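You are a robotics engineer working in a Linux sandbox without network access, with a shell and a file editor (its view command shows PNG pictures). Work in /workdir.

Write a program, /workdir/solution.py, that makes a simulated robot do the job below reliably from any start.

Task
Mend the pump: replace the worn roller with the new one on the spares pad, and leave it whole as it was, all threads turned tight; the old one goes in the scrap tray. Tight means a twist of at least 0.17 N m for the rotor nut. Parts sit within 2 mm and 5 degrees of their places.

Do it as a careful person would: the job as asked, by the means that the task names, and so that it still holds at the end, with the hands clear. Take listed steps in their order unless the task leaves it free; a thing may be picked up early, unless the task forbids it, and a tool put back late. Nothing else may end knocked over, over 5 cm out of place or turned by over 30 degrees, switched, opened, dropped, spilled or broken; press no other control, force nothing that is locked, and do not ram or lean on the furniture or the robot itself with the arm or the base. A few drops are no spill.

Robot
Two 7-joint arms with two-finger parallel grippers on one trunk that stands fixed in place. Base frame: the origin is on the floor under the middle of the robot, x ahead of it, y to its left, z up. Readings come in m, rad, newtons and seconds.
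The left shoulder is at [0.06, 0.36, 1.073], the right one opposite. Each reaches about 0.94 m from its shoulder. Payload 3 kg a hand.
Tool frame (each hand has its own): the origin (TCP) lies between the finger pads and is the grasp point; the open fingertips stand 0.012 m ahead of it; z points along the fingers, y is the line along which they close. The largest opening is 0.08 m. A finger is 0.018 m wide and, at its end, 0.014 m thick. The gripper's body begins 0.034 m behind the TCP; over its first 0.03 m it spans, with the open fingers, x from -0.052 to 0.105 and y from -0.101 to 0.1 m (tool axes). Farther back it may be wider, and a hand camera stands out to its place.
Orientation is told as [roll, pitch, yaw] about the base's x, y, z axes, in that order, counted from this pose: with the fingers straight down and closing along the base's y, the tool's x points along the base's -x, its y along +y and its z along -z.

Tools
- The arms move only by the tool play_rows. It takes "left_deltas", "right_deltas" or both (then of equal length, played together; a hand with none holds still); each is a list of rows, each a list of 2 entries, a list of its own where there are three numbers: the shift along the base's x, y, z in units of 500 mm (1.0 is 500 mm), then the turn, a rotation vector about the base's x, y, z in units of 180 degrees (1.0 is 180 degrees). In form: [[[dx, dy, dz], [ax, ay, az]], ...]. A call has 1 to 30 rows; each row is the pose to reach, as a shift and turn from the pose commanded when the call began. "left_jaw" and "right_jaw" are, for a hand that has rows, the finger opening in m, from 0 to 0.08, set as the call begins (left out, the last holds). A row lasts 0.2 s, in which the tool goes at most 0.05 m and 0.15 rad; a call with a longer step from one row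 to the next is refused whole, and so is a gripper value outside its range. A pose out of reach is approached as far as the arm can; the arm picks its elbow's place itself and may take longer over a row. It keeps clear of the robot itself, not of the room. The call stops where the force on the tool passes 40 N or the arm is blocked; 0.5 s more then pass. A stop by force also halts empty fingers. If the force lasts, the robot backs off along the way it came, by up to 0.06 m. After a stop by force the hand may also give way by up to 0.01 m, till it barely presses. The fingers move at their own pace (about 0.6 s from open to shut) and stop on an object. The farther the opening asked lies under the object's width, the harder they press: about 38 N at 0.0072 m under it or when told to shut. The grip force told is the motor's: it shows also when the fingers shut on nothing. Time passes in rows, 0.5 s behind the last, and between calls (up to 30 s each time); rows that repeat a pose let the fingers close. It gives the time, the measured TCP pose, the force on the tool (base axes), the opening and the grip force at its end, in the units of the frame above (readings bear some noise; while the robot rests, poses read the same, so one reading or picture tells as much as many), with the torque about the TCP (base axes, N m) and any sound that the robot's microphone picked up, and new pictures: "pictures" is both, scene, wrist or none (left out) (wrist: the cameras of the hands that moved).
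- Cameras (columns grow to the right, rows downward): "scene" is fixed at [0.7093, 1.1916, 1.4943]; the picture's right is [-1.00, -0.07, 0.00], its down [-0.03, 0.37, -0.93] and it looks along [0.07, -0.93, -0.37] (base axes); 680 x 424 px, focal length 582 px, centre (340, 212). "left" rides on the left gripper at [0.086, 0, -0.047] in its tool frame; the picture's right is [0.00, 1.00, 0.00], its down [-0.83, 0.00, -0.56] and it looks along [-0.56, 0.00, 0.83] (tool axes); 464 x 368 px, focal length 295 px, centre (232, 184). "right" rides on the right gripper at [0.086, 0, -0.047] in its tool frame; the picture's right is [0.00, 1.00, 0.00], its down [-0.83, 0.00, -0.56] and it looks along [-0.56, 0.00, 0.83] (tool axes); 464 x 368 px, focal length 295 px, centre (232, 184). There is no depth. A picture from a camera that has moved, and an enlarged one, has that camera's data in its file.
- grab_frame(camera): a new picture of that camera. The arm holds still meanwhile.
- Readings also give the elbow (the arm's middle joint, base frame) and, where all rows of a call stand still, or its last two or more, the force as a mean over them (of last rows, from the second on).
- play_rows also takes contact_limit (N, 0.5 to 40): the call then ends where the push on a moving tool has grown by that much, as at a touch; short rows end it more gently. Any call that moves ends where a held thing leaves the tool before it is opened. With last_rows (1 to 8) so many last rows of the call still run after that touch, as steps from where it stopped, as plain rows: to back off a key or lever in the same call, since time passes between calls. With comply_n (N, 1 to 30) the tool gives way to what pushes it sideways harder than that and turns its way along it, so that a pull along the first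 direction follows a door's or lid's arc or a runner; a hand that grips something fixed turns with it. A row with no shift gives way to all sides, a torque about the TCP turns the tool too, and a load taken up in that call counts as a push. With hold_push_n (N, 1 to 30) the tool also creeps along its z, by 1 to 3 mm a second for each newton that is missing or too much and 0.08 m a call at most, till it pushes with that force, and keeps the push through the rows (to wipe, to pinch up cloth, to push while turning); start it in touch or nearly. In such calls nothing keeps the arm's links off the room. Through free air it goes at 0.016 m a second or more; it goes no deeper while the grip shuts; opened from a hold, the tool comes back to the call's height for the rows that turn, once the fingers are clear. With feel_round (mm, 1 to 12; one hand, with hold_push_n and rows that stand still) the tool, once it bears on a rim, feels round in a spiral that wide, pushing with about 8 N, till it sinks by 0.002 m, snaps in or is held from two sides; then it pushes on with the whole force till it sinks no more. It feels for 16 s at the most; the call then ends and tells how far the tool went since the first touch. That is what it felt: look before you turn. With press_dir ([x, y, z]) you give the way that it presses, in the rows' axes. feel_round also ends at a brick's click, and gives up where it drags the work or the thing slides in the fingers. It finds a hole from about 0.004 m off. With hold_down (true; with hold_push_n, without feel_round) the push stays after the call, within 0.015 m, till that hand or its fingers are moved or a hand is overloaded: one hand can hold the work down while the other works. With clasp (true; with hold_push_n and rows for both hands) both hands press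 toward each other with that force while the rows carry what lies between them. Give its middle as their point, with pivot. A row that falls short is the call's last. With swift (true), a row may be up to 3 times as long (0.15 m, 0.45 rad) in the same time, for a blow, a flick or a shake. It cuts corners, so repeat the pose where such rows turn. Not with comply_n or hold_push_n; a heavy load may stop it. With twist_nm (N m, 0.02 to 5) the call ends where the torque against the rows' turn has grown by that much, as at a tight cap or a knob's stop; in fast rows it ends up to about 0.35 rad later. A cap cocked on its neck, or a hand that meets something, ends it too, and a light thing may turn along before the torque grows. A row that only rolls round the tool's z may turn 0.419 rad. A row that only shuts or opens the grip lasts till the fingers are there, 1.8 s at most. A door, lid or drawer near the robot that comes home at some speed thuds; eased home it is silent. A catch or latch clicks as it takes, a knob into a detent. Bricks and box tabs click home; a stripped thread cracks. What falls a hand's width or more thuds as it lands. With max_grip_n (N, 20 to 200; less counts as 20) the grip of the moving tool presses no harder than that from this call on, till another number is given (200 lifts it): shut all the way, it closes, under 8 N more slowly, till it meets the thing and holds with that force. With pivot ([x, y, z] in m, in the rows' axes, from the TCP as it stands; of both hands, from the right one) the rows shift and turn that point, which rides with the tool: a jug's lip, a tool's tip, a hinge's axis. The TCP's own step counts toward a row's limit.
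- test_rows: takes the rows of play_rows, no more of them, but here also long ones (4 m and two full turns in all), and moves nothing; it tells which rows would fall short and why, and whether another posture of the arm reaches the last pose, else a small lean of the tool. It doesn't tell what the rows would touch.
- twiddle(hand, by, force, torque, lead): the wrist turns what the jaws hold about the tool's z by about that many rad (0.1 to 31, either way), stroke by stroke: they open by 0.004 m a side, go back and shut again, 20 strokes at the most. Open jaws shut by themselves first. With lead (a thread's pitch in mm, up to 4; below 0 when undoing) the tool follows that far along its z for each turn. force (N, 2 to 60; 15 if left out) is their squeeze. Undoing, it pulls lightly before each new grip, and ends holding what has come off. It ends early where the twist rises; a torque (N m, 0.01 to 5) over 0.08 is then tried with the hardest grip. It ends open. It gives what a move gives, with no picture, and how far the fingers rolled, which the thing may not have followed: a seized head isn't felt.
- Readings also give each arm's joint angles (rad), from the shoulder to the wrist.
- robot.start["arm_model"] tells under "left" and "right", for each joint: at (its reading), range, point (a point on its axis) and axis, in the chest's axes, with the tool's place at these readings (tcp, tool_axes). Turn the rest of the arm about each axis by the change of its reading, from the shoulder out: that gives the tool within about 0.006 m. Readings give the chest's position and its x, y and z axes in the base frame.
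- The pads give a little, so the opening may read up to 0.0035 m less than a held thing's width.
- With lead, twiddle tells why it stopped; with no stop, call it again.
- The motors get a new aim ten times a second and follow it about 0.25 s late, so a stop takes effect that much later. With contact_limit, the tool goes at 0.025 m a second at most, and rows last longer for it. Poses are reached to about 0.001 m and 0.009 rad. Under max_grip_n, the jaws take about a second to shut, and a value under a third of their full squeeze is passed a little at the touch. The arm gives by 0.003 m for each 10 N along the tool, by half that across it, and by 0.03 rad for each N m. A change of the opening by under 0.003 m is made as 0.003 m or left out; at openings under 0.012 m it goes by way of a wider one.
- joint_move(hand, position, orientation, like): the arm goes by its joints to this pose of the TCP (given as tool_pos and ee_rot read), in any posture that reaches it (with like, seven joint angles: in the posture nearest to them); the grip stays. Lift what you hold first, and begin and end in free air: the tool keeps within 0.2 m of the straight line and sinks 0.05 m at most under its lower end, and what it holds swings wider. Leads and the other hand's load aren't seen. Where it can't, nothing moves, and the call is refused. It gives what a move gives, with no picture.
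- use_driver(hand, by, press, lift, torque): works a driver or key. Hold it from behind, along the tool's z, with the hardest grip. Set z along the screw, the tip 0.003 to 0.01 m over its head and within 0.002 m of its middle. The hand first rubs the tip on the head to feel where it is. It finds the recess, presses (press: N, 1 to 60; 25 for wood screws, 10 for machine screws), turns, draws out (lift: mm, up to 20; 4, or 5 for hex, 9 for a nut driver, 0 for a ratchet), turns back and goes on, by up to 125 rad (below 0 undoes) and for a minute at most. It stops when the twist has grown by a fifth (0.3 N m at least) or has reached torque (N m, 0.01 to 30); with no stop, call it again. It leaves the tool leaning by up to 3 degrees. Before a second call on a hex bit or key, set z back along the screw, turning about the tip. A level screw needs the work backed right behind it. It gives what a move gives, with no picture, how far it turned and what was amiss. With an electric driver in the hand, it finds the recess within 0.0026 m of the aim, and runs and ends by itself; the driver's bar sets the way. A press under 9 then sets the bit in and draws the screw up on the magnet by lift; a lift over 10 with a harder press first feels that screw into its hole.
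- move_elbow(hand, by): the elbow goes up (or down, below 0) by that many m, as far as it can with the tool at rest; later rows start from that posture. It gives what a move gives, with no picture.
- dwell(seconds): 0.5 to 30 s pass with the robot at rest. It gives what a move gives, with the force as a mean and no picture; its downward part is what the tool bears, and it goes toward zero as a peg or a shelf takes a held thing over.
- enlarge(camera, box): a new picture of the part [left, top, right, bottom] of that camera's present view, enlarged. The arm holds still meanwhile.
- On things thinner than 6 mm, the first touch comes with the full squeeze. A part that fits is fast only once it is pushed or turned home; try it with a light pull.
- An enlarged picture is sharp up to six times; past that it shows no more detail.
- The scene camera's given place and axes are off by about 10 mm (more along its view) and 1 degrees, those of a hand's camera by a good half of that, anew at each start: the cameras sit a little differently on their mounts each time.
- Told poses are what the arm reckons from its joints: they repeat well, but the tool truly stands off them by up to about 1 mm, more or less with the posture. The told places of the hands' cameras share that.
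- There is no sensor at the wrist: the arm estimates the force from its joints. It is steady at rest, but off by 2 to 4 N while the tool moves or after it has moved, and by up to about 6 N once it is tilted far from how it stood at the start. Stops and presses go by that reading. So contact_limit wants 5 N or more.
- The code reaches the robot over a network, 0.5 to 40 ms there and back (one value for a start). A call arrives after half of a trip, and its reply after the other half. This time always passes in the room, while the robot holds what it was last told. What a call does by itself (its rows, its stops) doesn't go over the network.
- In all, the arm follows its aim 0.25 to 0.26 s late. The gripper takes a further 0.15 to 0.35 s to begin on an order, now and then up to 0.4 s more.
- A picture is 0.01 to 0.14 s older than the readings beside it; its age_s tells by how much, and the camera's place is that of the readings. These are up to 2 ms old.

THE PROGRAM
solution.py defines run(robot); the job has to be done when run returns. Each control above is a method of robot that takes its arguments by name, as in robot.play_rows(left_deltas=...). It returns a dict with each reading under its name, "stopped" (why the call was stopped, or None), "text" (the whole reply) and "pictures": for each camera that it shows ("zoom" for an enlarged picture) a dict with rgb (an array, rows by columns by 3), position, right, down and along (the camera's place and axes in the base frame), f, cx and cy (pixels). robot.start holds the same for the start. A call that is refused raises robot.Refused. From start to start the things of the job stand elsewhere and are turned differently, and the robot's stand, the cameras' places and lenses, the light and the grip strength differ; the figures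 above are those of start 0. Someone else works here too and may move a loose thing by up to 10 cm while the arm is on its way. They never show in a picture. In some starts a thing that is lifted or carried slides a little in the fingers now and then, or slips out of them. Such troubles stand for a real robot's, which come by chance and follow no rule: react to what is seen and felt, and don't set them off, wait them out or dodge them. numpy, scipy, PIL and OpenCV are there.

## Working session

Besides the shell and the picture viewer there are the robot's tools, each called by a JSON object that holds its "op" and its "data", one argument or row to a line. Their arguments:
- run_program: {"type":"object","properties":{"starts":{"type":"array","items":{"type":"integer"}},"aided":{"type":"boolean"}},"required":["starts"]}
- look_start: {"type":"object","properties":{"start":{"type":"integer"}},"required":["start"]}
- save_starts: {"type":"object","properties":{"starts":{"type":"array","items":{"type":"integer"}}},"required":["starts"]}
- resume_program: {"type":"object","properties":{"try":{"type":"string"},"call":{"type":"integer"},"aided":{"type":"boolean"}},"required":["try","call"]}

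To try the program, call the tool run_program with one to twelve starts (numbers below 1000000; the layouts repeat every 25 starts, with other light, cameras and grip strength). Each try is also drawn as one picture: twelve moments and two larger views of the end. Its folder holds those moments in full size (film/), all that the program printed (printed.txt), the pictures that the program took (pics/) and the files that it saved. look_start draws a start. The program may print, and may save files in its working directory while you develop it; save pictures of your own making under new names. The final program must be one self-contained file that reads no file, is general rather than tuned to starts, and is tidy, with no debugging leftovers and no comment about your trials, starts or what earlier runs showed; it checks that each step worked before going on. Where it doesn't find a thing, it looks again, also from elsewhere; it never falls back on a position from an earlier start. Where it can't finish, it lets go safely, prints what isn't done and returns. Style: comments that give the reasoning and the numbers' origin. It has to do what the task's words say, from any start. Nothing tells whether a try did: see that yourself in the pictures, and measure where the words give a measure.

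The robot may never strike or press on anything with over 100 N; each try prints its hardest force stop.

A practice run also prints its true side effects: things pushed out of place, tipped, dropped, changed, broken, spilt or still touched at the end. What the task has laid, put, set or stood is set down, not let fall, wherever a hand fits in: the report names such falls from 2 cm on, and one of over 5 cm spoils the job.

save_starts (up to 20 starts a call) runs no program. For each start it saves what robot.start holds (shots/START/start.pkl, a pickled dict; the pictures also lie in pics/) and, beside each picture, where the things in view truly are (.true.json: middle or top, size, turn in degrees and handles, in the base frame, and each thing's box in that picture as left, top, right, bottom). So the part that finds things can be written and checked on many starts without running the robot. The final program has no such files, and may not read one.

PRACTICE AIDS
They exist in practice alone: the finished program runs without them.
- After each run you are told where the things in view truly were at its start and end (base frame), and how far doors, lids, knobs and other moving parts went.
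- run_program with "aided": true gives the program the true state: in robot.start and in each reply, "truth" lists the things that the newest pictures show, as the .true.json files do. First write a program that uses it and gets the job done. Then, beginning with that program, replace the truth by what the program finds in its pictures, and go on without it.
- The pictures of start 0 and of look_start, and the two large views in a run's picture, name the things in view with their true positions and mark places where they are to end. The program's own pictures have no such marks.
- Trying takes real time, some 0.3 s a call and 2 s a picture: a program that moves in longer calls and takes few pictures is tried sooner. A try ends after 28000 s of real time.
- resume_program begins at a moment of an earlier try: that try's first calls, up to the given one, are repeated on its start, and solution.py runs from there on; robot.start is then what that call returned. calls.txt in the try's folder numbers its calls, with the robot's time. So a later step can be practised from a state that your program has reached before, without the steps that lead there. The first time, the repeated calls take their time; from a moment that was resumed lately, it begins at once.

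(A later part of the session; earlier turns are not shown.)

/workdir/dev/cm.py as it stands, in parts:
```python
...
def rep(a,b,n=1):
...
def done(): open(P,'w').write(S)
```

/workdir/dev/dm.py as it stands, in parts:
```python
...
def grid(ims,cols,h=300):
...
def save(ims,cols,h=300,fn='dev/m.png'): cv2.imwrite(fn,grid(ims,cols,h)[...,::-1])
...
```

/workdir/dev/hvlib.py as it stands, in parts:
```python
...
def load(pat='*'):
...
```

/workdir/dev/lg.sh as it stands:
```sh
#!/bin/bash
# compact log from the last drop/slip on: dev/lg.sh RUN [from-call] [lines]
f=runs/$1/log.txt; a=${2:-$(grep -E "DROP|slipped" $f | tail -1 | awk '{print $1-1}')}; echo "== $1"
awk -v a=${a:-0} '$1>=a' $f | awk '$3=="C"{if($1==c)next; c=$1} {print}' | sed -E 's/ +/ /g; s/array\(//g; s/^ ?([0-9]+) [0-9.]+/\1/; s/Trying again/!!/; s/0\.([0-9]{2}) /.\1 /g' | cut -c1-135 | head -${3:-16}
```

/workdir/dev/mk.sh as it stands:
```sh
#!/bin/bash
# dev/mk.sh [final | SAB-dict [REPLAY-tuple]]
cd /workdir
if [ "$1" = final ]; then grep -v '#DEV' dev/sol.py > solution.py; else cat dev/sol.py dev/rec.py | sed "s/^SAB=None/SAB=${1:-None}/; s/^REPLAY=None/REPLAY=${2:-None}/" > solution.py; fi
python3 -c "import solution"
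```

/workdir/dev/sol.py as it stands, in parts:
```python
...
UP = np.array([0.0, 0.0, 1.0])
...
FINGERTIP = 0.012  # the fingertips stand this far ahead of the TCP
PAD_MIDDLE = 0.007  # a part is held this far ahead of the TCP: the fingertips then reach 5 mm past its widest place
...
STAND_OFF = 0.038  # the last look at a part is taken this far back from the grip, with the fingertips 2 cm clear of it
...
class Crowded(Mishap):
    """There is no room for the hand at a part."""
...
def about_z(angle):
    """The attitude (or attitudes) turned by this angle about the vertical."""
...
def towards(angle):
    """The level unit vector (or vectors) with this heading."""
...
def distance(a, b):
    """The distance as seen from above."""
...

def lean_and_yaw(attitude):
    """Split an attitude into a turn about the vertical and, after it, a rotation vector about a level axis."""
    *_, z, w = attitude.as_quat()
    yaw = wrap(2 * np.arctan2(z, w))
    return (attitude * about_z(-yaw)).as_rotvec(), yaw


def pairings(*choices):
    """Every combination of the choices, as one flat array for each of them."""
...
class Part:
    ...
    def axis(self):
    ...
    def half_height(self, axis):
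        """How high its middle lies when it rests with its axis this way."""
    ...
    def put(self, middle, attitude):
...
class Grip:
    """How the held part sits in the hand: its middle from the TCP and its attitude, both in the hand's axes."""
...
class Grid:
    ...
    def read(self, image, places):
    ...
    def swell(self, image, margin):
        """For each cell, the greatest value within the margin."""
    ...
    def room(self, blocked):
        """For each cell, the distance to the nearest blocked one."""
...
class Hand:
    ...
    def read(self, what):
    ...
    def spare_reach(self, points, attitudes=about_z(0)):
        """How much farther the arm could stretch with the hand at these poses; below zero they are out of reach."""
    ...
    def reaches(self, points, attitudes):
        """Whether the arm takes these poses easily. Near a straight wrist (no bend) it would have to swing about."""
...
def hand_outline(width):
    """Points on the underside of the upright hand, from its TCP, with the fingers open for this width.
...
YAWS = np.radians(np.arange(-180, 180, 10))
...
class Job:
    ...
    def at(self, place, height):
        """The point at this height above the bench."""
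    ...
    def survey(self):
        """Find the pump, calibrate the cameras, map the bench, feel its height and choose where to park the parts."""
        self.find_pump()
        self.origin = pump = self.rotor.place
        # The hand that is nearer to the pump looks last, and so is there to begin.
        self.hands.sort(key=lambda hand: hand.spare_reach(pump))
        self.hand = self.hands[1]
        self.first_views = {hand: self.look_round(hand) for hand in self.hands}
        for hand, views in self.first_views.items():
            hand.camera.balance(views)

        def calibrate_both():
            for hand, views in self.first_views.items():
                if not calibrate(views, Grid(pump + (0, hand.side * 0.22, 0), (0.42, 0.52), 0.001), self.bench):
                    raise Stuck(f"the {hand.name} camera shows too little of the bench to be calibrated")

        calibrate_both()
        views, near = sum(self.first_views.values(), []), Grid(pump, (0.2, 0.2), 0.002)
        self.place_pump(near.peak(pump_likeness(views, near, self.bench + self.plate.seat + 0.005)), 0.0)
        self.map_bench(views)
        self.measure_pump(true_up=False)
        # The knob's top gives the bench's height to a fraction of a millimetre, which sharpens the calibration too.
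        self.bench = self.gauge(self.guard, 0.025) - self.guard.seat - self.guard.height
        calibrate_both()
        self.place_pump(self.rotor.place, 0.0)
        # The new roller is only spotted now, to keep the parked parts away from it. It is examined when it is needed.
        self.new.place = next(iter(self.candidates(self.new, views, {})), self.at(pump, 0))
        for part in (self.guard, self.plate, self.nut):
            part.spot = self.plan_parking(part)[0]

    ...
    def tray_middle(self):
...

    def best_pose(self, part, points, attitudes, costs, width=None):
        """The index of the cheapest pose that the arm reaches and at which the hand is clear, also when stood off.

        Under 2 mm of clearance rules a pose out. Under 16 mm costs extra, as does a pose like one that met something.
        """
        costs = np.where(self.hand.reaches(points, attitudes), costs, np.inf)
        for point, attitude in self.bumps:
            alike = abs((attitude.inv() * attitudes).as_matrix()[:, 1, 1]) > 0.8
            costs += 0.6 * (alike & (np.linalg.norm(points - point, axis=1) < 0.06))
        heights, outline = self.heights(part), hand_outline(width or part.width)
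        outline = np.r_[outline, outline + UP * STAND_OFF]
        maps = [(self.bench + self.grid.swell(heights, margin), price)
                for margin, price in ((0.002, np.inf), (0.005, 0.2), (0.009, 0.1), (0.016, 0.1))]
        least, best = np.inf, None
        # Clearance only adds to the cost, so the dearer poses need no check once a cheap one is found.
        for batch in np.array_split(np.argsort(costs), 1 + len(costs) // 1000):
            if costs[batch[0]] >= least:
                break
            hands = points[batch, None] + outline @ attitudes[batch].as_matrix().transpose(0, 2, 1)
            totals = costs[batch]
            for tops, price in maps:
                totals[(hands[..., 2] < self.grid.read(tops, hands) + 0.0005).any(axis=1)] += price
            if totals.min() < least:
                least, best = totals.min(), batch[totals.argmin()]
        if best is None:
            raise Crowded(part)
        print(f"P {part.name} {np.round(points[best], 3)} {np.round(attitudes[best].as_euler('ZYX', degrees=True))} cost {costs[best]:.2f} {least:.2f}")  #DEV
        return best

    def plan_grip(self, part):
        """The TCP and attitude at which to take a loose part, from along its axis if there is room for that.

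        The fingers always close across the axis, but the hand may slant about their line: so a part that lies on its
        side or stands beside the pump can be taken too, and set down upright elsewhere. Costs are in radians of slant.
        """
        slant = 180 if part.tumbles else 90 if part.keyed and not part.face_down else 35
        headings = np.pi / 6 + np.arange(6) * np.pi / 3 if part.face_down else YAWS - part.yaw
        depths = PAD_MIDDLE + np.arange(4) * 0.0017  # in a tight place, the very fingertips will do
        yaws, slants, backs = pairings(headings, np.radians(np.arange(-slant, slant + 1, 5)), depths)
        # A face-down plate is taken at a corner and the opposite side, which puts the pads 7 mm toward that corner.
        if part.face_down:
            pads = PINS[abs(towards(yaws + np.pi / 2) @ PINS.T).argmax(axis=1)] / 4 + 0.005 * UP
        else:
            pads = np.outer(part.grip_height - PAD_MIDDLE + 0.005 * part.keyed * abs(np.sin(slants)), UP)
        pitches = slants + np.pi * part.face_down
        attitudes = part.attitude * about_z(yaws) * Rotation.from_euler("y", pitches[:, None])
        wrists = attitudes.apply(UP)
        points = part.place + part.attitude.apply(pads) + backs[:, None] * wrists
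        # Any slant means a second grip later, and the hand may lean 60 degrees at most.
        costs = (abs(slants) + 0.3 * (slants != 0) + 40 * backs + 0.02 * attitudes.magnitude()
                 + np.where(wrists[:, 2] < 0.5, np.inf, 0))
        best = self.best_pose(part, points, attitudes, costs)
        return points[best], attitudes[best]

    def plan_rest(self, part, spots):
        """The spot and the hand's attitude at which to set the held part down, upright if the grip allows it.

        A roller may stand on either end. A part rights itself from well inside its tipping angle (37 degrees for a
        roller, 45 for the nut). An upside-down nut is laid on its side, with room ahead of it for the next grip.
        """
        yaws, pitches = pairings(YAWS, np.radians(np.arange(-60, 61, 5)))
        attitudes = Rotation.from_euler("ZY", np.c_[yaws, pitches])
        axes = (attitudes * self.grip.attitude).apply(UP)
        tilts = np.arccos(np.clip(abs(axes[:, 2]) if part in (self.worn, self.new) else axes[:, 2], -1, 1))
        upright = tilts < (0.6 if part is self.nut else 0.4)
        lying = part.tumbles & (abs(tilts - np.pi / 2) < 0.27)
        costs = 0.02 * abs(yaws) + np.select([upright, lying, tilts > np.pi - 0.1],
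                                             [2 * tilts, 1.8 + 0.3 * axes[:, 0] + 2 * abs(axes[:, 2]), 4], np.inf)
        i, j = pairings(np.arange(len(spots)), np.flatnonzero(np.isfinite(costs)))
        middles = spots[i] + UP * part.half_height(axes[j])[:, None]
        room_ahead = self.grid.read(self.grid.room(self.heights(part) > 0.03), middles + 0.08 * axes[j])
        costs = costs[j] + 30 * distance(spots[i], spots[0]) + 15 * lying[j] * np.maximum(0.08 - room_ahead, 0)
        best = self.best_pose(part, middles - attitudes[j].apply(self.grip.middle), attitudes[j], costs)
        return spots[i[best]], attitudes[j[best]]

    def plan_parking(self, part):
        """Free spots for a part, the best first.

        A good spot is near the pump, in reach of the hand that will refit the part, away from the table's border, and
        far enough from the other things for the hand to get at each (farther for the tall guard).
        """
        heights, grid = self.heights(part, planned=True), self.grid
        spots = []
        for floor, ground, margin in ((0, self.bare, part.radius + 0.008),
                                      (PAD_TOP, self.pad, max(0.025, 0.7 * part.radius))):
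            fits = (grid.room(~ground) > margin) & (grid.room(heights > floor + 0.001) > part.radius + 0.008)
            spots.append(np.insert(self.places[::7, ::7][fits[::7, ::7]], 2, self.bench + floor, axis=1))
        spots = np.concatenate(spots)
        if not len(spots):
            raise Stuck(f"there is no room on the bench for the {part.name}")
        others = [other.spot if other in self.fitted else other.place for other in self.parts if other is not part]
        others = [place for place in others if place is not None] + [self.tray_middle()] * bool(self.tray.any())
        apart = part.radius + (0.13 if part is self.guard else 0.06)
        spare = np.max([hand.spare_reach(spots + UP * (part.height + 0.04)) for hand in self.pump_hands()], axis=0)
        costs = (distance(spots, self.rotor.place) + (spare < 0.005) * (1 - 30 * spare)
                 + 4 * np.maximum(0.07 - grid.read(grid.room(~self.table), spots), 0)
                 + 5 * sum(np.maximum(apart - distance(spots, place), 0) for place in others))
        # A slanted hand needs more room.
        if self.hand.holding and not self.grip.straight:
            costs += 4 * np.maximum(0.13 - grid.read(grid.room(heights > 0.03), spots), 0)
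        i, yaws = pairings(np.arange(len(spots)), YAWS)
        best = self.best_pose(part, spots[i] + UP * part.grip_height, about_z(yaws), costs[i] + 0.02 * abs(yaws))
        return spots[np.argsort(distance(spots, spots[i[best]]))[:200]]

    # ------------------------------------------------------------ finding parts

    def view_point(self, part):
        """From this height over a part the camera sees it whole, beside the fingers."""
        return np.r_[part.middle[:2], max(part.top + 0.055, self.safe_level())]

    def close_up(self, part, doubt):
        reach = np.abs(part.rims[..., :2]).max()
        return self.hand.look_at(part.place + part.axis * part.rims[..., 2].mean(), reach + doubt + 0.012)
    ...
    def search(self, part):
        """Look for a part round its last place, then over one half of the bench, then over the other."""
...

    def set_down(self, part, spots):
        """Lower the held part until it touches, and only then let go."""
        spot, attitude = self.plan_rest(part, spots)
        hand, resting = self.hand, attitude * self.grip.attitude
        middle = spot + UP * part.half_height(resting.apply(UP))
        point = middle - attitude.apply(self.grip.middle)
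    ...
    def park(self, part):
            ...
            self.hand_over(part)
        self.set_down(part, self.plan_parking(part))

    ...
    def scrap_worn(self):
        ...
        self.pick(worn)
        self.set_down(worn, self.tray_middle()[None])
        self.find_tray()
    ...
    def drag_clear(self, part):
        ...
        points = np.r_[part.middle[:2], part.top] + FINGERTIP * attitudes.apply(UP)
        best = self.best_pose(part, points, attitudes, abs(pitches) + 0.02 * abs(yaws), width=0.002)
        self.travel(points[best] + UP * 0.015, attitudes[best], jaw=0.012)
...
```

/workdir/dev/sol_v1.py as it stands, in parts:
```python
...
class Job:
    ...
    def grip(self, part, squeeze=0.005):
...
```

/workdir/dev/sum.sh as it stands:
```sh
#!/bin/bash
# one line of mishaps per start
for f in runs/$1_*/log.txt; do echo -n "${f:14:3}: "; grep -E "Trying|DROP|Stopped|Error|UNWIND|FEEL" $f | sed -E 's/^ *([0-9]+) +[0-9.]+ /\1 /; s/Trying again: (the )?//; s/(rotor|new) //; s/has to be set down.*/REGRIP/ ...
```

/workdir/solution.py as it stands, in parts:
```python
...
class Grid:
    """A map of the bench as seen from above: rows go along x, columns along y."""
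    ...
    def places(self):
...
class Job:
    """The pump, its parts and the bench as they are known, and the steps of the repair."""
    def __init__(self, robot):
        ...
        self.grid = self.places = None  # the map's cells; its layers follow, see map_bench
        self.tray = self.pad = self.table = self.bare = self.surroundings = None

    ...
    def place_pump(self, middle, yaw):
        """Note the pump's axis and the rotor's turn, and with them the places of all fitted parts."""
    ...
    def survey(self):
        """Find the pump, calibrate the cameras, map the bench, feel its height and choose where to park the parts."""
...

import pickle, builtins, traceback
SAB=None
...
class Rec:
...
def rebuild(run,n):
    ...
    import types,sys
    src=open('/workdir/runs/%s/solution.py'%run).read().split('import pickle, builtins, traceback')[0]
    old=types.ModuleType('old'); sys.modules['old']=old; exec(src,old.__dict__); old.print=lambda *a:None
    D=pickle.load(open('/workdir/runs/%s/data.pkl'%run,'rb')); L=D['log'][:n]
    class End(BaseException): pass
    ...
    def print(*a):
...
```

```bash
cd /workdir && dev/sum.sh 045; dev/lg.sh 045_start261 100 70; python3 -c "
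from PIL import Image, ImageDraw
ns=[376,378,383,398,400,403,420,422,425,442,444,447,464,466,470,485,487,491,505,507,511,527,529,532,546,548,551,568,570,573,590,592,595,612,614,617]
M=Image.new('RGB',(6*232,6*184))
for i,n in enumerate(ns):
    m=Image.open('runs/044_start261/pics/%d_zoom.png'%n).convert('RGB').resize((232,184)); ImageDraw.Draw(m).text((3,3),str(n),fill='cyan'); M.paste(m,(232*(i%6),184*(i//6)))
M.save('dev/m.png')"
```

```text
252: 258 nut SLIP;
261: 123 nut SLIP;273 nut REGRIP;293 nut REGRIP;313 nut REGRIP;327 nut MOVED;343 nut REGRIP;361 nut REGRIP;
== 045_start261
119 pull 3.0 -2.0
122 P rotor nut [ 0.828 -.25 0.884] [-70. 0. 0.] cost .26 0.26
122 P rotor nut [ 0.828 -.25 0.884] [-70. 0. 0.] cost .02 0.02
123 !!: the rotor nut slipped out of the fingers.
131 C rotor nut [ 0.842 -0.155 .87 ] 0.46
135 E rotor nut 76:21/89:28 ([ 0.8472, -0.1574, 0.8775]), [ 0., -0., -1.]))
135 true [0.847, -0.158, 0.877] tilt 180 yaw -10.0 ok
135 P rotor nut [ 0.845 -0.162 0.887] [-110. 30. 0.] cost 3.37 3.47
138 M rotor nut [ 0.8471 -0.1574 0.8845] d[-0. -0.1] yaw 0.000 q0.78
142 P rotor nut [ 0.643 -0.225 0.884] [0. 0. 0.] cost .42 0.42
142 P rotor nut [ 0.647 -0.225 0.888] [ 0. 25. 0.] cost 4.00 4.10
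149 M rotor plate [ 0.7521 -0.0292 0.9615] d[-0.8 0.6] yaw -0.006 q0.66
152 M rotor plate [ 0.7527 -0.0294 0.9615] d[ 0.6 -0.2] yaw 0.003 q0.62
159 P rotor plate [ 0.828 -0.166 .89 ] [-20. 0. 0.] cost .16 0.16
159 P rotor plate [ 0.828 -0.166 .89 ] [-20. 0. 0.] cost .01 0.01
170 M rotor [ 0.753 -0.0294 0.9335] d[ 0.9 -0.2] yaw 0.002 q0.81
172 W [ .59 -0. -0. ]
175 M worn roller [ 0.7247 -0.0293 0.9335] d[-0.3 0.1] yaw 0.002 q0.80
182 P worn roller [ .72 -0.229 0.902] [0. 0. 0.] cost .00 0.00
195 E worn roller 95:28 ([ 0.7203, -0.2279, 0.8885]), [0., 0., 1.]))
195 true [0.72, -0.228, 0.888] tilt 0 yaw -90.0 ok
197 M rotor [ 0.7527 -0.0295 0.9335] d[-0.3 -0.2] yaw 0.007 q0.81
202 E new roller 85:24 ([0.6956, 0.0786, 0.8845]), [0., 0., 1.]))
202 true [0.696, 0.078, 0.884] tilt 0 yaw 15.0 ok
202 P new roller [0.696 0.079 0.898] [-60. 0. 0.] cost .30 0.40
206 M new roller [0.6961 0.0788 0.8705] d[0.5 0.2] yaw 0.000 q0.91
216 L new roller 31.3 20.6
218 L new roller -0.3 -0.3
224 G new roller 0.9613 None
228 M rotor [ 0.753 -0.0292 0.9335] d[0.3 0.4] yaw -0.004 q0.85
229 M new roller [ 0.7249 -0.0293 0.9335] d[-0.1 -0.2] yaw -0.004 q0.60
231 M rotor [ 0.7528 -0.0295 0.9335] d[-0.2 -0.3] yaw 0.005 q0.83
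235 E rotor plate 80:67/72:52 ([ 0.8274, -0.1653, 0.8785]), [0., 0., 1.]))
235 true [0.821, -0.164, 0.878] tilt 0 yaw -109.0 ok
235 P rotor plate [ 0.827 -0.165 .89 ] [-20. 0. 0.] cost .29 0.29
238 M rotor plate [ 0.8272 -0.1653 0.8705] d[-0.2 -0. ] yaw -0.338 q0.77
246 H 0.6 [-1.6 0.4 1.3] q0.51
249 L rotor plate 0.2 0.2
255 G rotor plate 0.9779 None
259 M rotor plate [ 0.7523 -0.0291 0.9615] d[-0.5 0.4] yaw -0.003 q0.62
263 E rotor nut 78:22/89:29 ([ 0.6438, -0.2255, 0.8775]), [ 0., -0., -1.]))
263 true [0.644, -0.226, 0.877] tilt 180 yaw 102.0 ok
263 P rotor nut [ 0.636 -0.223 0.886] [160. 45. 0.] cost 3.20 3.30
267 M rotor nut [ 0.6442 -0.2265 0.8845] d[ 0.4 -1. ] yaw 1.222 q0.83
273 !!: the rotor nut has to be set down and taken squarely.
273 P rotor nut [ 0.836 -0.2 0.884] [-30. 0. 0.] cost .33 0.33
273 P rotor nut [ 0.874 -0.245 0.894] [-50. -35. 0.] cost 4.41 4.61
280 M rotor plate [ 0.7522 -0.029 0.9615] d[-0.2 0.1] yaw -0.009 q0.60
284 E rotor nut 35:11/32:12 36:14/42:14 86:23/76:17 ([ 0.8692, -0.2571, 0.8831]), [ 0.64, -0.77, 0.04]))
284 true [0.869, -0.258, 0.883] tilt 90 yaw -140.0 ok
284 P rotor nut [ 0.866 -0.253 0.892] [130. 32. -0.] cost 2.86 3.26
287 M rotor nut [ 0.8645 -0.2524 0.8828] d[-0.2 -0.6] yaw -0.773 q0.59
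293 !!: the rotor nut has to be set down and taken squarely.
293 P rotor nut [ 0.836 -0.2 0.884] [-30. 0. 0.] cost .33 0.33
293 P rotor nut [ 0.833 -0.195 0.892] [120. 30. 0.] cost 2.11 2.11
300 M rotor plate [ 0.7523 -0.0297 0.9615] d[ 0.2 -0.6] yaw 0.001 q0.64
304 E rotor nut 36:12/40:15 35:15/24:16 37:17/38:14 33:16/33:13 85:18/76:21 ([ 0.8331, -0.201 , 0.8823]), [ 0.53, -0.85, -0.04]))
304 true [0.833, -0.202, 0.883] tilt 90 yaw -150.0 ok
304 P rotor nut [ 0.833 -0.203 0.889] [-57. 12. 8.] cost 2.00 2.00
307 M rotor nut [ 0.8306 -0.1961 0.8825] d[ 1.2 -1.1] yaw -0.947 q0.72
313 !!: the rotor nut has to be set down and taken squarely.
313 P rotor nut [ 0.836 -0.2 0.884] [-30. 0. 0.] cost .33 0.33
313 P rotor nut [ 0.835 -0.199 .89 ] [150. 10. 0.] cost 1.95 2.05
320 M rotor plate [ 0.7523 -0.0293 0.9615] d[0. 0.4] yaw -0.013 q0.61
324 E rotor nut 36:10/28:13 38:13/34:13 38:16/45:13 44:15/36:12 37:12/43:11 62:16/54:14 ([ 0.8357, -0.2046, 0.8802]), [-0.83, 0.55, -0.
324 true [0.834, -0.204, 0.882] tilt 90 yaw 60.0 ok
324 P rotor nut [ 0.834 -0.203 0.888] [-32. -19. -4.] cost 1.97 2.07
327 M rotor nut [ 0.8432 -0.2102 0.8808] d[ 1.6 -1.7] yaw 2.548 q0.40
327 !!: the rotor nut is no longer where it was.
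330 M rotor plate [ 0.7524 -0.0292 0.9615] d[0. 0.1] yaw -0.008 q0.55
```

View /workdir/dev/m.png

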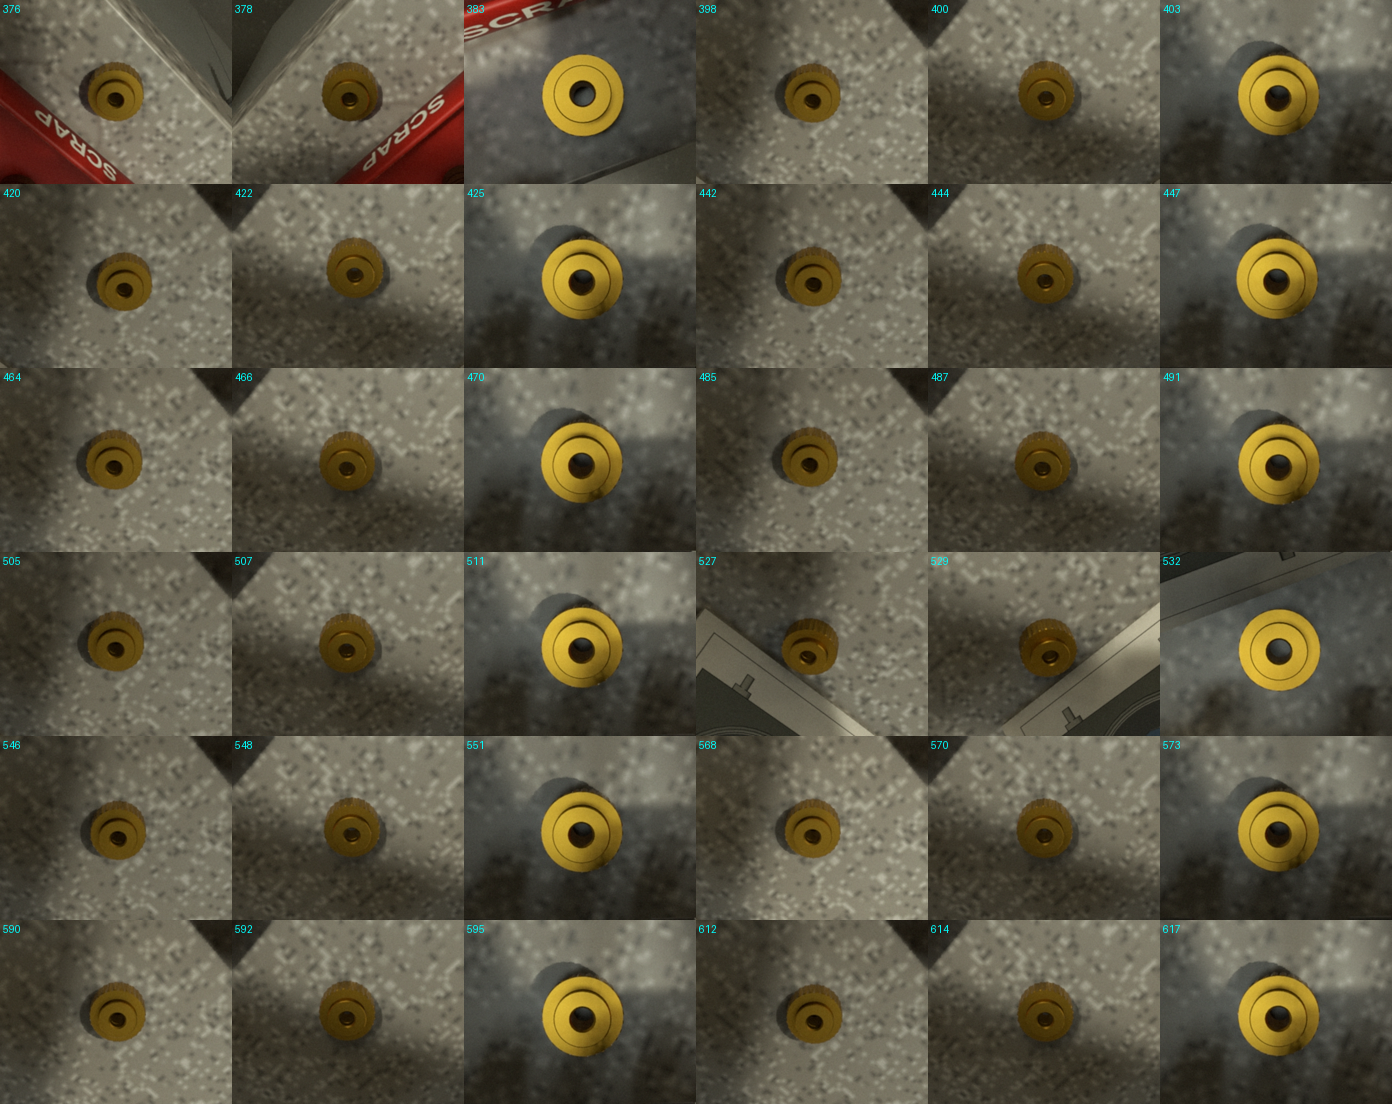

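```bash
cd /workdir && du -sh runs; df -h . | tail -1; python3 -c "import scipy; print(scipy.__version__)"; for b in $(ls runs | cut -c1-3 | sort -u); do n=$(ls -d runs/${b}_* | wc -l); s=$(cat runs/${b}_*/solution.py 2>/dev/null| grep -m1 '^SAB='); p=$(ls runs/${b}_*/data.pkl 2>/dev/null | wc -l); k=$(cat runs/${b}_*/log.txt runs/${b}_*/printed.txt 2>/dev/null | grep -c "slipped"); echo "$b n=$n pkl=$p slips=$k $s"; done
```

```text
8.1G	runs
/dev/vda        252G   11G   71G  13% /
1.16.1
003 n=1 pkl=0 slips=0 
004 n=1 pkl=0 slips=0 
005 n=1 pkl=0 slips=0 
006 n=1 pkl=0 slips=0 
007 n=1 pkl=0 slips=0 
008 n=1 pkl=0 slips=0 
009 n=2 pkl=0 slips=0 
010 n=1 pkl=0 slips=0 
011 n=1 pkl=0 slips=0 
012 n=12 pkl=12 slips=0 
013 n=12 pkl=12 slips=0 
014 n=3 pkl=3 slips=2 
015 n=1 pkl=0 slips=0 
016 n=12 pkl=12 slips=8 
017 n=1 pkl=0 slips=0 
018 n=1 pkl=0 slips=0 
019 n=1 pkl=0 slips=0 
020 n=2 pkl=2 slips=0 
021 n=4 pkl=4 slips=13 SAB=dict(p=0.06,parts=['guard','nut','plate','roller'])
022 n=4 pkl=4 slips=9 SAB=dict(p=0.06,parts=['guard','nut','plate','roller'],seed=0)
023 n=4 pkl=4 slips=13 SAB=dict(p=0.06,parts=['guard','nut','plate','roller'],seed=0)
024 n=4 pkl=4 slips=16 SAB=dict(p=0.06,parts=['guard','nut','plate','roller'],seed=0)
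025 n=12 pkl=11 slips=1 SAB=None
026 n=12 pkl=12 slips=6 SAB=None
027 n=12 pkl=12 slips=9 SAB=None
028 n=1 pkl=0 slips=0 
029 n=1 pkl=0 slips=0 
030 n=12 pkl=12 slips=4 SAB=None
031 n=12 pkl=12 slips=2 SAB=None
032 n=12 pkl=12 slips=8 SAB=None
033 n=1 pkl=0 slips=0 
034 n=1 pkl=0 slips=0 
035 n=1 pkl=0 slips=0 
036 n=1 pkl=0 slips=0 SAB=None
037 n=1 pkl=1 slips=0 SAB=None
038 n=12 pkl=12 slips=3 SAB=None
039 n=1 pkl=1 slips=0 SAB=None
040 n=10 pkl=10 slips=17 SAB=dict(p=0.09,parts=['plate'],seed=1)
041 n=1 pkl=1 slips=0 SAB=None
042 n=1 pkl=1 slips=0 SAB=None
043 n=12 pkl=12 slips=2 SAB=None
044 n=12 pkl=0 slips=8 
045 n=2 pkl=2 slips=2 SAB=None
```

```bash
cd /workdir && cat > dev/t_slips.py <<'EOF'
import sys,glob,pickle,re,numpy as np
sys.path.insert(0,'/workdir')
for f in sorted(sum([glob.glob(f'runs/{b}_*/log.txt') for b in sys.argv[1:]],[])):
    L=open(f).read().split('\n')
    if not any('slipped' in l for l in L): continue
    pump=None
    for i,l in enumerate(L):
        m=re.search(r'M (guard|rotor plate|rotor) \[\s*([-\d.]+)\s+([-\d.]+)',l)
        if m and pump is None: pump=np.array([float(m[2]),float(m[3])])
        if 'slipped' in l:
            name=re.search(r'the (.*) slipped',l)[1]
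            nx=[x for x in L[i:] if re.search(r'E '+name+r' .*array',x)]
            if nx:
                v=[float(a) for a in re.findall(r'-?\d+\.\d*',nx[0].split('array',1)[1])]
                s=f'{(v[0]-pump[0])*1000:5.0f} {(v[1]-pump[1])*1000:5.0f} h{(v[2]-0.87)*1000:4.0f} az {v[5]:.1f}'
            else: s='?'
            print(f[5:17],l.split()[0],name,s)
EOF
python3 dev/t_slips.py 016 025 026 027 030 031 032 038 043 045 | sort -k3,4
```

```text
026_start164 54 guard    -1    -0 h 103 az 1.0
030_start182 46 guard    -1    -1 h 105 az 1.0
030_start186 45 guard    -1     0 h 103 az 1.0
043_start238 63 guard    -3     0 h 105 az 1.0
027_start180 366 guard    67   395 h  52 az 1.0
038_start210 350 guard    69   411 h  52 az 1.0
027_start164 382 guard   -21   283 h  52 az 1.0
027_start179 413 guard   -24  -448 h 150 az 0.8
031_start198 47 guard   -26   353 h  52 az 1.0
026_start164 75 guard   -37   321 h  52 az 1.0
027_start179 358 guard   -40  -461 h 179 az 0.8
032_start205 68 guard   140   345 h  52 az 1.0
026_start155 48 guard   162   422 h  52 az 1.0
016_start139 48 guard ?
027_start175 57 guard ?
025_start159 201 new roller   -26   100 h  14 az 1.0
026_start170 175 new roller    14   139 h  10 az -0.0
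027_start178 177 new roller   -79   167 h  33 az 0.2
038_start217 203 new roller    -3   120 h  12 az -0.0
016_start127 308 rotor nut ?
016_start136 116 rotor nut ?
026_start167 241 rotor nut     0   182 h   9 az -1.0
027_start164 121 rotor nut     6   135 h   7 az 1.0
027_start180 110 rotor nut    -3    68 h  63 az -0.0
030_start179 236 rotor nut   -77  -351 h   8 az -1.0
030_start186 136 rotor nut    -0    -1 h 120 az 1.0
032_start197 271 rotor nut   -44   174 h  11 az 1.0
032_start197 291 rotor nut   -34   107 h   8 az -1.0
032_start197 352 rotor nut   110   340 h  11 az -0.0
032_start205 154 rotor nut    -1     1 h 121 az 1.0
032_start209 274 rotor nut    40   128 h   6 az 1.0
032_start209 334 rotor nut   123   337 h  12 az 0.0
032_start209 354 rotor nut   114   318 h   6 az 1.0
038_start216 300 rotor nut   -13   138 h  10 az -1.0
045_start252 258 rotor nut   -35   184 h  10 az 1.0
045_start261 123 rotor nut    94  -128 h   7 az -1.0
016_start141 213 rotor plate ?
027_start179 129 rotor plate    72  -181 h   9 az 1.0
031_start196 206 rotor plate    97   216 h   8 az 1.0
043_start230 143 rotor plate   -47   268 h   8 az 1.0
026_start163 142 worn roller   -28    -0 h  76 az 1.0
```

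```bash
cd /workdir && cp dev/sol.py dev/sol_v1.py && grep -n "best_pose\|plan_parking\|plan_rest\|set_down" dev/sol.py && cat > /tmp/e.py <<'EOF'
exec(open('/workdir/dev/cm.py').read())
a=S.index('    def best_pose('); b=S.index('    def plan_grip(')
S=S[:a]+'''    def best_pose(self, part, costs, *poses, width=None):
        """The index of the cheapest choice whose poses the arm reaches with the hand clear, also when stood off.

        Each of `poses` holds a point and an attitude for every choice. Under 2 mm of clearance rules a choice out.
        Under 16 mm costs extra, as does a pose like one that met something.
        """
        for points, attitudes in poses:
            costs = np.where(self.hand.reaches(points, attitudes), costs, np.inf)
            for point, attitude in self.bumps:
                alike = abs((attitude.inv() * attitudes).as_matrix()[:, 1, 1]) > 0.8
                costs += 0.6 * (alike & (np.linalg.norm(points - point, axis=1) < 0.06))
        heights, outline = self.heights(part), hand_outline(width or part.width)
        outline = np.r_[outline, outline + UP * STAND_OFF]
        maps = [(self.bench + self.grid.swell(heights, margin), price)
                for margin, price in ((0.002, np.inf), (0.005, 0.2), (0.009, 0.1), (0.016, 0.1))]
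        least, best = np.inf, None
        # Clearance only adds to the cost, so the dearer choices need no check once a cheap one is found.
        for batch in np.array_split(np.argsort(costs), 1 + len(costs) // 1000):
            if costs[batch[0]] >= least:
                break
            hands = np.hstack([points[batch, None] + outline @ attitudes[batch].inv().as_matrix()
                               for points, attitudes in poses])
            totals = costs[batch]
            for tops, price in maps:
                totals[(hands[..., 2] < self.grid.read(tops, hands) + 0.0005).any(axis=1)] += price
            if totals.min() < least:
                least, best = totals.min(), batch[totals.argmin()]
        if best is None:
            raise Crowded(part)
        print(f"P {part.name}", *(f"{np.round(p[best], 3)} {np.round(a[best].as_euler('ZYX', degrees=True))}" for p, a in poses), f"cost {costs[best]:.2f} {least:.2f}")  #DEV
        return best

'''+S[b:]
rep("best = self.best_pose(part, points, attitudes, costs)","best = self.best_pose(part, costs, (points, attitudes))")
rep("self.best_pose(part, points, attitudes, abs(pitches) + 0.02 * abs(yaws), width=0.002)","self.best_pose(part, abs(pitches) + 0.02 * abs(yaws), (points, attitudes), width=0.002)")
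a=S.index('    def plan_rest('); b=S.index('    def plan_parking(')
S=S[:a]+'''    def plan_rest(self, part, grip, spots, prices):
        """The spot and the hand's attitude at which to set a part down, upright if the grip allows it.

        A roller may stand on either end. A part rights itself from well inside its tipping angle (37 degrees for a
        roller, 45 for the nut). Otherwise it is laid on its side or, failing that, upside down. So that each new grip
        turns it further, the next one is planned along, leaning as far as the bench lets the hand: 45 degrees with the
        camera up, 30 with it down.
        """
        yaws, pitches, sides, leans = pairings(YAWS, np.radians(np.arange(-60, 61, 5)), (0, np.pi),
                                               np.radians((0, 45, -30)))
        attitudes, retakes = (Rotation.from_euler("ZY", angles) for angles in (np.c_[yaws, pitches],
                                                                               np.c_[yaws + sides, leans]))
        axes = (attitudes * grip.attitude).apply(UP)
        if part in (self.worn, self.new):
            axes *= np.where(axes[:, 2:] < -0.5, -1, 1)
        tilts = np.arccos(np.clip(axes[:, 2], -1, 1))
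        upright = tilts < (0.6 if part is self.nut else 0.4)
        lying = part.tumbles & (abs(tilts - np.pi / 2) < 0.27)
        rests = np.where(lying[:, None], towards(np.arctan2(axes[:, 1], axes[:, 0])), np.sign(axes[:, 2:]) * UP)
        slants = angle_between(retakes.apply(UP), rests)
        useful = (upright | lying | (tilts > np.pi - 0.1)) & ((leans == 0) | (slants < angle_between(UP, rests)))
        i, j = pairings(np.arange(len(spots)), np.flatnonzero(useful))
        costs = 0.02 * abs(yaws) + 2 * angle_between(axes, rests) + ~upright + 3 * slants
        middles = spots[i] + UP * part.half_height(axes[j])[:, None]
        pads = spots[i] + (UP * part.half_height(rests)[:, None]
                           + rests * (part.grip_height - PAD_MIDDLE - part.height / 2))[j]
        best = self.best_pose(part, costs[j] + prices[i], (middles - attitudes[j].apply(grip.middle), attitudes[j]),
                              (pads + retakes[j].apply(UP * FINGERTIP), retakes[j]))
        return spots[i[best]], attitudes[j[best]]

'''+S[b:]
a=S.index("        # A slanted hand needs more room."); b=S.index("    # ------------------------------------------------------------ finding parts")
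S=S[:a]+'''        chosen = np.argsort(costs)[::1 + len(costs) // 200]
        return spots[chosen], costs[chosen]

'''+S[b:]
rep('"""Free spots for a part, the best first.','"""Up to 200 free spots for a part, and a cost for each.')
rep("            part.spot = self.plan_parking(part)[0]","""            grip = Grip(UP * (part.height / 2 - part.grip_height), about_z(0))
            part.spot, _ = self.plan_rest(part, grip, *self.plan_parking(part))""")
rep("def set_down(self, part, spots):","def set_down(self, part, spots, prices):")
rep("self.plan_rest(part, spots)","self.plan_rest(part, self.grip, spots, prices)")
rep("self.set_down(part, self.plan_parking(part))","self.set_down(part, *self.plan_parking(part))")
rep("self.set_down(worn, self.tray_middle()[None])","self.set_down(worn, self.tray_middle()[None], np.zeros(1))")
rep('''def lean_and_yaw(attitude):''','''def angle_between(a, b):
    """The angle between unit vectors."""
    return np.arccos(np.clip(np.sum(a * b, axis=-1), -1, 1))


def lean_and_yaw(attitude):''')
rep("tilts = np.arccos(np.clip(axes[:, 2], -1, 1))","tilts = angle_between(axes, UP)")
done()
EOF
python3 /tmp/e.py && dev/mk.sh && ls dev/*.py
```

```text
932:            part.spot = self.plan_parking(part)[0]
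992:    def best_pose(self, part, points, attitudes, costs, width=None):
1043:        best = self.best_pose(part, points, attitudes, costs)
1046:    def plan_rest(self, part, spots):
1064:        best = self.best_pose(part, middles - attitudes[j].apply(self.grip.middle), attitudes[j], costs)
1067:    def plan_parking(self, part):
1093:        best = self.best_pose(part, spots[i] + UP * part.grip_height, about_z(yaws), costs[i] + 0.02 * abs(yaws))
1321:    def set_down(self, part, spots):
1323:        spot, attitude = self.plan_rest(part, spots)
1366:        self.set_down(part, self.plan_parking(part))
1539:        self.set_down(worn, self.tray_middle()[None])
1576:        best = self.best_pose(part, points, attitudes, abs(pitches) + 0.02 * abs(yaws), width=0.002)
dev/calls.py
dev/cm.py
dev/dm.py
dev/e1.py
dev/e2.py
dev/e3.py
dev/e4.py
dev/e5.py
dev/e6.py
dev/e7.py
dev/e8.py
dev/ed.py
dev/edges.py
dev/final_v1.py
dev/h.py
dev/harvest.py
dev/hvlib.py
dev/inh.py
dev/ins.py
dev/lay.py
dev/lib.py
dev/mont.py
dev/rec.py
dev/replay.py
dev/slips.py
dev/sol.py
dev/sol_a.py
dev/sol_b.py
dev/sol_buried.py
dev/sol_c1.py
dev/sol_plain.py
dev/sol_v1.py
dev/sv_cache.py
dev/t1.py
dev/t2.py
dev/t3.py
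dev/t_b.py
dev/t_b0.py
dev/t_b2.py
dev/t_c.py
dev/t_cal.py
dev/t_cal2.py
dev/t_chroma.py
dev/t_chroma2.py
dev/t_coarse.py
dev/t_col.py
dev/t_dim.py
dev/t_dim2.py
dev/t_dis.py
dev/t_ex.py
dev/t_fit.py
dev/t_g.py
dev/t_ih.py
dev/t_in.py
dev/t_j.py
dev/t_l.py
dev/t_l2.py
dev/t_map.py
dev/t_nut.py
dev/t_one.py
dev/t_p.py
dev/t_q.py
dev/t_q2.py
dev/t_room.py
dev/t_room2.py
dev/t_sl.py
dev/t_slips.py
dev/t_sv.py
dev/t_sv2.py
dev/t_sv3.py
dev/t_t.py
dev/t_tray.py
dev/t_v.py
dev/t_v2.py
dev/t_v3.py
dev/t_w.py
dev/tw.py
dev/vis0.py
```

```bash
cd /workdir && cat dev/t_room2.py | head -40; ls dev | grep -v '\.py$'; grep -h -m1 "P rotor nut" runs/043_*/log.txt | head -3; for f in runs/043_*/log.txt; do grep -m1 "M guard" $f | cut -c1-60; done
```

```text
import sys,pickle,numpy as np; sys.path.insert(0,'dev'); import sol
for run in sys.argv[1:]:
    J=pickle.load(open(f'/tmp/J_{run}.pk','rb'))
    try: J.plan_grip(J.stray)
    except sol.Mishap as e: print(run,e)
hv
lg.sh
m.png
m13.pkl
m_scene0.png
m_scene1.png
m_w0.png
m_w1.png
m_w2.png
mk.sh
mounts.pkl
src
sum.sh
wr.npy
 54  86.3 P rotor nut [0.79  0.253 0.884] [-90.   0.   0.] cost 0.17 0.17
 50  83.0 P rotor nut [0.716 0.299 0.887] [10.  0.  0.] cost 0.19 0.19
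 50  84.0 P rotor nut [0.666 0.151 0.888] [0. 0. 0.] cost 0.18 0.18
 50  76.7 M guard [0.7519 0.1195 0.92  ] d[5.9 5.5] yaw 0.00
 46  74.0 M guard [0.7525 0.1197 0.92  ] d[4.5 1.7] yaw 0.00
 46  75.0 M guard [ 0.7018 -0.0299  0.92  ] d[3.8 0.1] yaw 0
 46  75.6 M guard [ 0.7022 -0.0808  0.92  ] d[ 4.2 -0.8] yaw
 46  75.1 M guard [0.7021 0.0701 0.92  ] d[6.1 0.1] yaw 0.00
 50  77.6 M guard [ 0.7519 -0.03    0.92  ] d[3.9 0. ] yaw 0
 46  72.1 M guard [ 0.7038 -0.0784  0.92  ] d[ 5.8 -0.4] yaw
 46  74.3 M guard [ 0.7053 -0.0794  0.92  ] d[ 7.3 -1.4] yaw
 50  77.4 M guard [0.7041 0.1201 0.92  ] d[4.1 2.1] yaw 0.00
 46  72.8 M guard [0.703  0.1202 0.92  ] d[5.  0.2] yaw 0.00
 46  75.6 M guard [0.7028 0.0198 0.92  ] d[ 4.8 -0.2] yaw 0.
 46  76.2 M guard [0.7029 0.0199 0.92  ] d[ 2.9 -0.1] yaw 0.
```

```bash
cd /workdir && mkdir -p dev/js && cat > dev/t_cache.py <<'EOF'
import sys,types,pickle,numpy as np,os
os.environ['OMP_NUM_THREADS']='1'
for run in sys.argv[1:]:
    src=open('/workdir/runs/%s/solution.py'%run).read().split('import pickle, builtins, traceback')[0]
    old=types.ModuleType('old'); sys.modules['old']=old; exec(src,old.__dict__); old.print=lambda *a:None
    D=pickle.load(open('/workdir/runs/%s/data.pkl'%run,'rb')); L=D['log']
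    class P:
        start=D['start']; i=0
        class Refused(Exception): pass
        def __getattr__(s,name):
            def f(**k):
                l=L[s.i]; s.i+=1; assert l['call']==name; return l['rep']
            return f
    J=old.Job(P())
    try: J.survey()
    except Exception as e: print(run,'ERR',repr(e)); continue
    st={k:v for k,v in D['start'].items() if k not in('pictures','truth')}
    pickle.dump(dict(start=st,bench=J.bench,pump=J.rotor.place,origin=J.origin,grid=(J.grid.cell,J.grid.corner,J.grid.shape),
      layers={k:getattr(J,k) for k in('tray','pad','table','bare','surroundings')},new=J.new.place,hand=J.hand.name,spots=[p.spot for p in J.parts]),open(f'dev/js/{run}.pk','wb'))
    print(run,flush=True)
EOF
time (ls runs | grep -E '^(043|038)_' | xargs -P2 -n6 python3 dev/t_cache.py | tr '\n' ' ')
cat > dev/jl.py <<'EOF'
import pickle,types,sys,numpy as np,glob
def module(path):
    m=types.ModuleType('m'+str(abs(hash(path)))); sys.modules[m.__name__]=m; exec(open(path).read(),m.__dict__); m.print=lambda *a:None; return m
def job(m,f):
    d=pickle.load(open(f,'rb')); R=types.SimpleNamespace(start=d['start'])
    J=m.Job(R); J.bench=d['bench']; J.origin=d['origin']; J.place_pump(d['pump'],0.0)
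    g=m.Grid((0,0),(1,1),1); g.cell,g.corner,g.shape=d['grid']; J.grid=g; J.places=g.places()
    for k,v in d['layers'].items(): setattr(J,k,v)
    J.new.place=d['new']; J.hand=[h for h in J.hands if h.name==d['hand']][0]
    return J,d
FILES=sorted(glob.glob('/workdir/dev/js/*.pk'))
EOF
```

```text
038_start207 038_start215 038_start210 038_start216 038_start211 038_start217 038_start212 038_start218 038_start213 038_start219 038_start214 038_start220 043_start230 043_start237 043_start231 043_start238 043_start232 043_start239 043_start233 043_start240 043_start234 043_start241 043_start236 043_start242 
real	1m54.935s
user	3m42.901s
sys	0m2.736s
```

```bash
cd /workdir && cat > dev/t_turn.py <<'EOF'
"""offline: how many grips does it take to stand a fallen nut or roller up again"""
import os; os.environ['OMP_NUM_THREADS']=os.environ['OPENBLAS_NUM_THREADS']='1'
import sys,time; sys.path.insert(0,'/workdir/dev'); from jl import *
m=module(sys.argv[1]); Rot=m.Rotation; UP=m.UP; new='prices' in open(sys.argv[1]).read()
def spot(J,p):
    if new: return J.plan_rest(p,m.Grip(UP*(p.height/2-p.grip_height),m.about_z(0)),*J.plan_parking(p))[0]
    return J.plan_parking(p)[0]
for f in FILES[:int(sys.argv[2])]:
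    J,d=job(m,f); rng=np.random.default_rng(1); t=time.time()
    for p in (J.guard,J.plate,J.nut): p.spot=spot(J,p)
    out=[f[-12:-3],'%.1fs'%(time.time()-t),*['%3.0f'%(1000*m.distance(p.spot,s)) for p,s in zip(J.parts[:3],d['spots'])]]
    J.guard.place=J.guard.spot; J.guard.spot=None; J.fitted.remove(J.guard); J.fitted.remove(J.nut); J.nut.spot=None; hand0=J.hand
    for part,kind in ((J.nut,'down'),(J.nut,'down'),(J.nut,'side'),(J.nut,'side'),(J.new,'side')):
        ok=J.bare&(m.distance(J.places,J.rotor.place)<0.22)&(J.grid.room(J.heights(part)>0.004)>0.03); P=J.places[ok]; xy=P[rng.integers(len(P))]
        att=m.about_z(rng.uniform(-3,3))*Rot.from_euler('y',np.pi if kind=='down' else np.pi/2)
        part.put(J.at(xy,part.half_height(att.apply(UP))),att); J.hand=hand0; n=0; s=''
        try:
            while n<8:
                if J.hand.spare_reach(part.place+UP*part.grip_height)<-0.07: J.hand=[h for h in J.hands if h is not J.hand][0]
                if part is J.new and part.axis@(2*UP+J.hand.shoulder-part.middle)<0: part.put(part.middle,part.attitude*m.FLIP)
                pt,a=J.plan_grip(part); J.grip=m.Grip(a.inv().apply(part.middle-pt),a.inv()*part.attitude); J.hand.holding=part
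                if J.grip.straight: break
                sp,a=J.plan_rest(part,J.grip,*J.plan_parking(part)) if new else J.plan_rest(part,J.plan_parking(part))
                ax=(a*J.grip.attitude).apply(UP); az=abs(ax[2]) if part is J.new else ax[2]
                r=m.about_z(0) if az>0.7 else m.FLIP if az<-0.7 else Rot.from_euler('ZY',(np.arctan2(ax[1],ax[0]),np.pi/2))
                s+='U' if az>0.7 else 'D' if az<-0.7 else 'L'
                part.put(sp+UP*part.half_height(r.apply(UP)),r); J.hand.holding=None; n+=1; J.hand=hand0
        except m.Mishap as e: s+='!'+type(e).__name__[0]
        J.hand.holding=None; out.append(f'{kind[0]}:{s:8}')
    print(*out,'%.0fs'%(time.time()-t),flush=True)
EOF
(python3 dev/t_turn.py dev/sol_v1.py 24 > /tmp/old.txt 2>&1 &) ; timeout 560 python3 dev/t_turn.py dev/sol.py 24 > /tmp/new.txt 2>&1; cat /tmp/old.txt; echo; cat /tmp/new.txt
```

```text
_start207 0.7s   0   0   0 d:LLU      d:LLU      s:!C       s:LU       s:U        8s
_start210 0.6s   0   0   0 d:!C       d:!C       s:!C       s:!C       s:U        2s
_start211 0.5s   0   0   0 d:!C       d:DDDDDDDD s:LU       s:LU       s:U        9s
_start212 0.6s   0   0   0 d:LLU      d:LLU      s:!C       s:!C       s:U        6s
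_start213 0.6s   0   0   0 d:LLU      d:DLLU     s:LU       s:!C       s:U        8s
_start214 0.6s   0   0   0 d:LU       d:LU       s:!C       s:LU       s:U        5s
_start215 0.6s   0   0   0 d:DLU      d:DLU      s:!C       s:LU       s:U        7s
_start216 0.5s   0   0   0 d:!C       d:DLLU     s:!C       s:LU       s:U        5s
_start217 0.5s   0   0   0 d:DLU      d:LU       s:UU       s:LU       s:U        7s
_start218 0.5s   0   0   0 d:LLU      d:!C       s:!C       s:!C       s:U        3s
_start219 0.6s   0   0   0 d:DLU      d:LLU      s:!C       s:!C       s:U        5s
_start220 0.6s   0   0   0 d:!C       d:DDDDDDDD s:LU       s:LU       s:!C       9s
_start230 0.5s   0   0   0 d:LU       d:!C       s:!C       s:!C       s:LU       3s
_start231 0.5s   0   0   0 d:DLLU     d:!C       s:!C       s:!C       s:U        4s
_start232 0.6s   0   0   0 d:!C       d:LU       s:LU       s:LU       s:!C       5s
_start233 0.5s   0   0   0 d:DLU      d:LU       s:LU       s:!C       s:U        6s
_start234 0.5s   0   0   0 d:!C       d:LU       s:!C       s:LU       s:U        4s
_start236 0.5s   0   0   0 d:LLU      d:DDDDDDDD s:!C       s:!C       s:U        8s
_start237 0.5s   0   0   0 d:DLLU     d:DLLU     s:LU       s:LU       s:U        9s
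_start238 0.5s   0   0   0 d:LLU      d:LLU      s:!C       s:LU       s:U        6s
_start239 0.6s   0   0   0 d:LU       d:!C       s:!C       s:LU       s:U        4s
_start240 0.6s   0   0   0 d:DLLU     d:!C       s:!C       s:!C       s:U        4s
_start241 0.5s   0   0   0 d:DLLU     d:DLLU     s:!C       s:!C       s:!C       6s
_start242 0.7s   0   0   0 d:LLU      d:LLU      s:LU       s:LU       s:U        8s

_start207 2.1s   8  12   0 d:DLU      d:LU       s:!C       s:LLU      s:U        16s
_start210 1.7s   0 102   0 d:!C       d:!C       s:!C       s:!C       s:U        3s
_start211 1.7s   0  19   0 d:!C       d:DLLU     s:LU       s:LLU      s:U        14s
_start212 1.8s   0 389  43 d:LU       d:LU       s:!C       s:!C       s:U        10s
_start213 1.6s   0 422   0 d:LU       d:DLU      s:LU       s:!C       s:U        13s
_start214 1.7s   0   8  17 d:LU       d:LU       s:!C       s:LU       s:U        12s
_start215 1.7s   0 160  96 d:DLU      d:DLU      s:!C       s:LU       s:U        15s
_start216 1.6s   0   0   0 d:!C       d:DLLU     s:!C       s:LU       s:!C       10s
_start217 1.7s   8   8   0 d:DLU      d:LU       s:U        s:LU!C     s:U        15s
_start218 1.5s   0  76   0 d:LLU      d:!C       s:!C       s:!C       s:U        6s
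_start219 1.6s   0   0   0 d:DLU      d:L!C      s:!C       s:!C       s:U        8s
_start220 1.8s   0  17   0 d:!C       d:DLLU     s:LU       s:LU       s:!C       14s
_start230 1.8s   0 144   0 d:LU       d:!C       s:!C       s:!C       s:LU       7s
_start231 1.7s   0   8   0 d:DLU      d:!C       s:!C       s:!C       s:U        8s
_start232 1.8s  17 412  24 d:DLU      d:LUU      s:LU       s:LU       s:U        17s
_start233 1.8s   0 410   8 d:DLU      d:LU       s:LU       s:!C       s:U        14s
_start234 1.7s   0  43   8 d:!C       d:LU       s:!C       s:LU       s:U        8s
_start236 1.6s   0  17   8 d:LU       d:DLLU     s:!C       s:!C       s:U        11s
_start237 1.6s   0   0   8 d:DLU      d:LLU      s:LU       s:LU       s:U        16s
_start238 1.8s   0   8   8 d:LU       d:LU       s:!C       s:LU       s:U        12s
_start239 1.5s   0  19  84 d:LU       d:!C       s:!C       s:LU       s:U        7s
_start240 1.7s   0   0 113 d:DLU      d:!C       s:!C       s:!C       s:U        7s
_start241 1.6s   0  12   0 d:DLLU     d:DLLU     s:!C       s:!C       s:!C       14s
_start242 1.7s   0   8   0 d:LU       d:LU       s:LU       s:LU!C     s:U        14s
```

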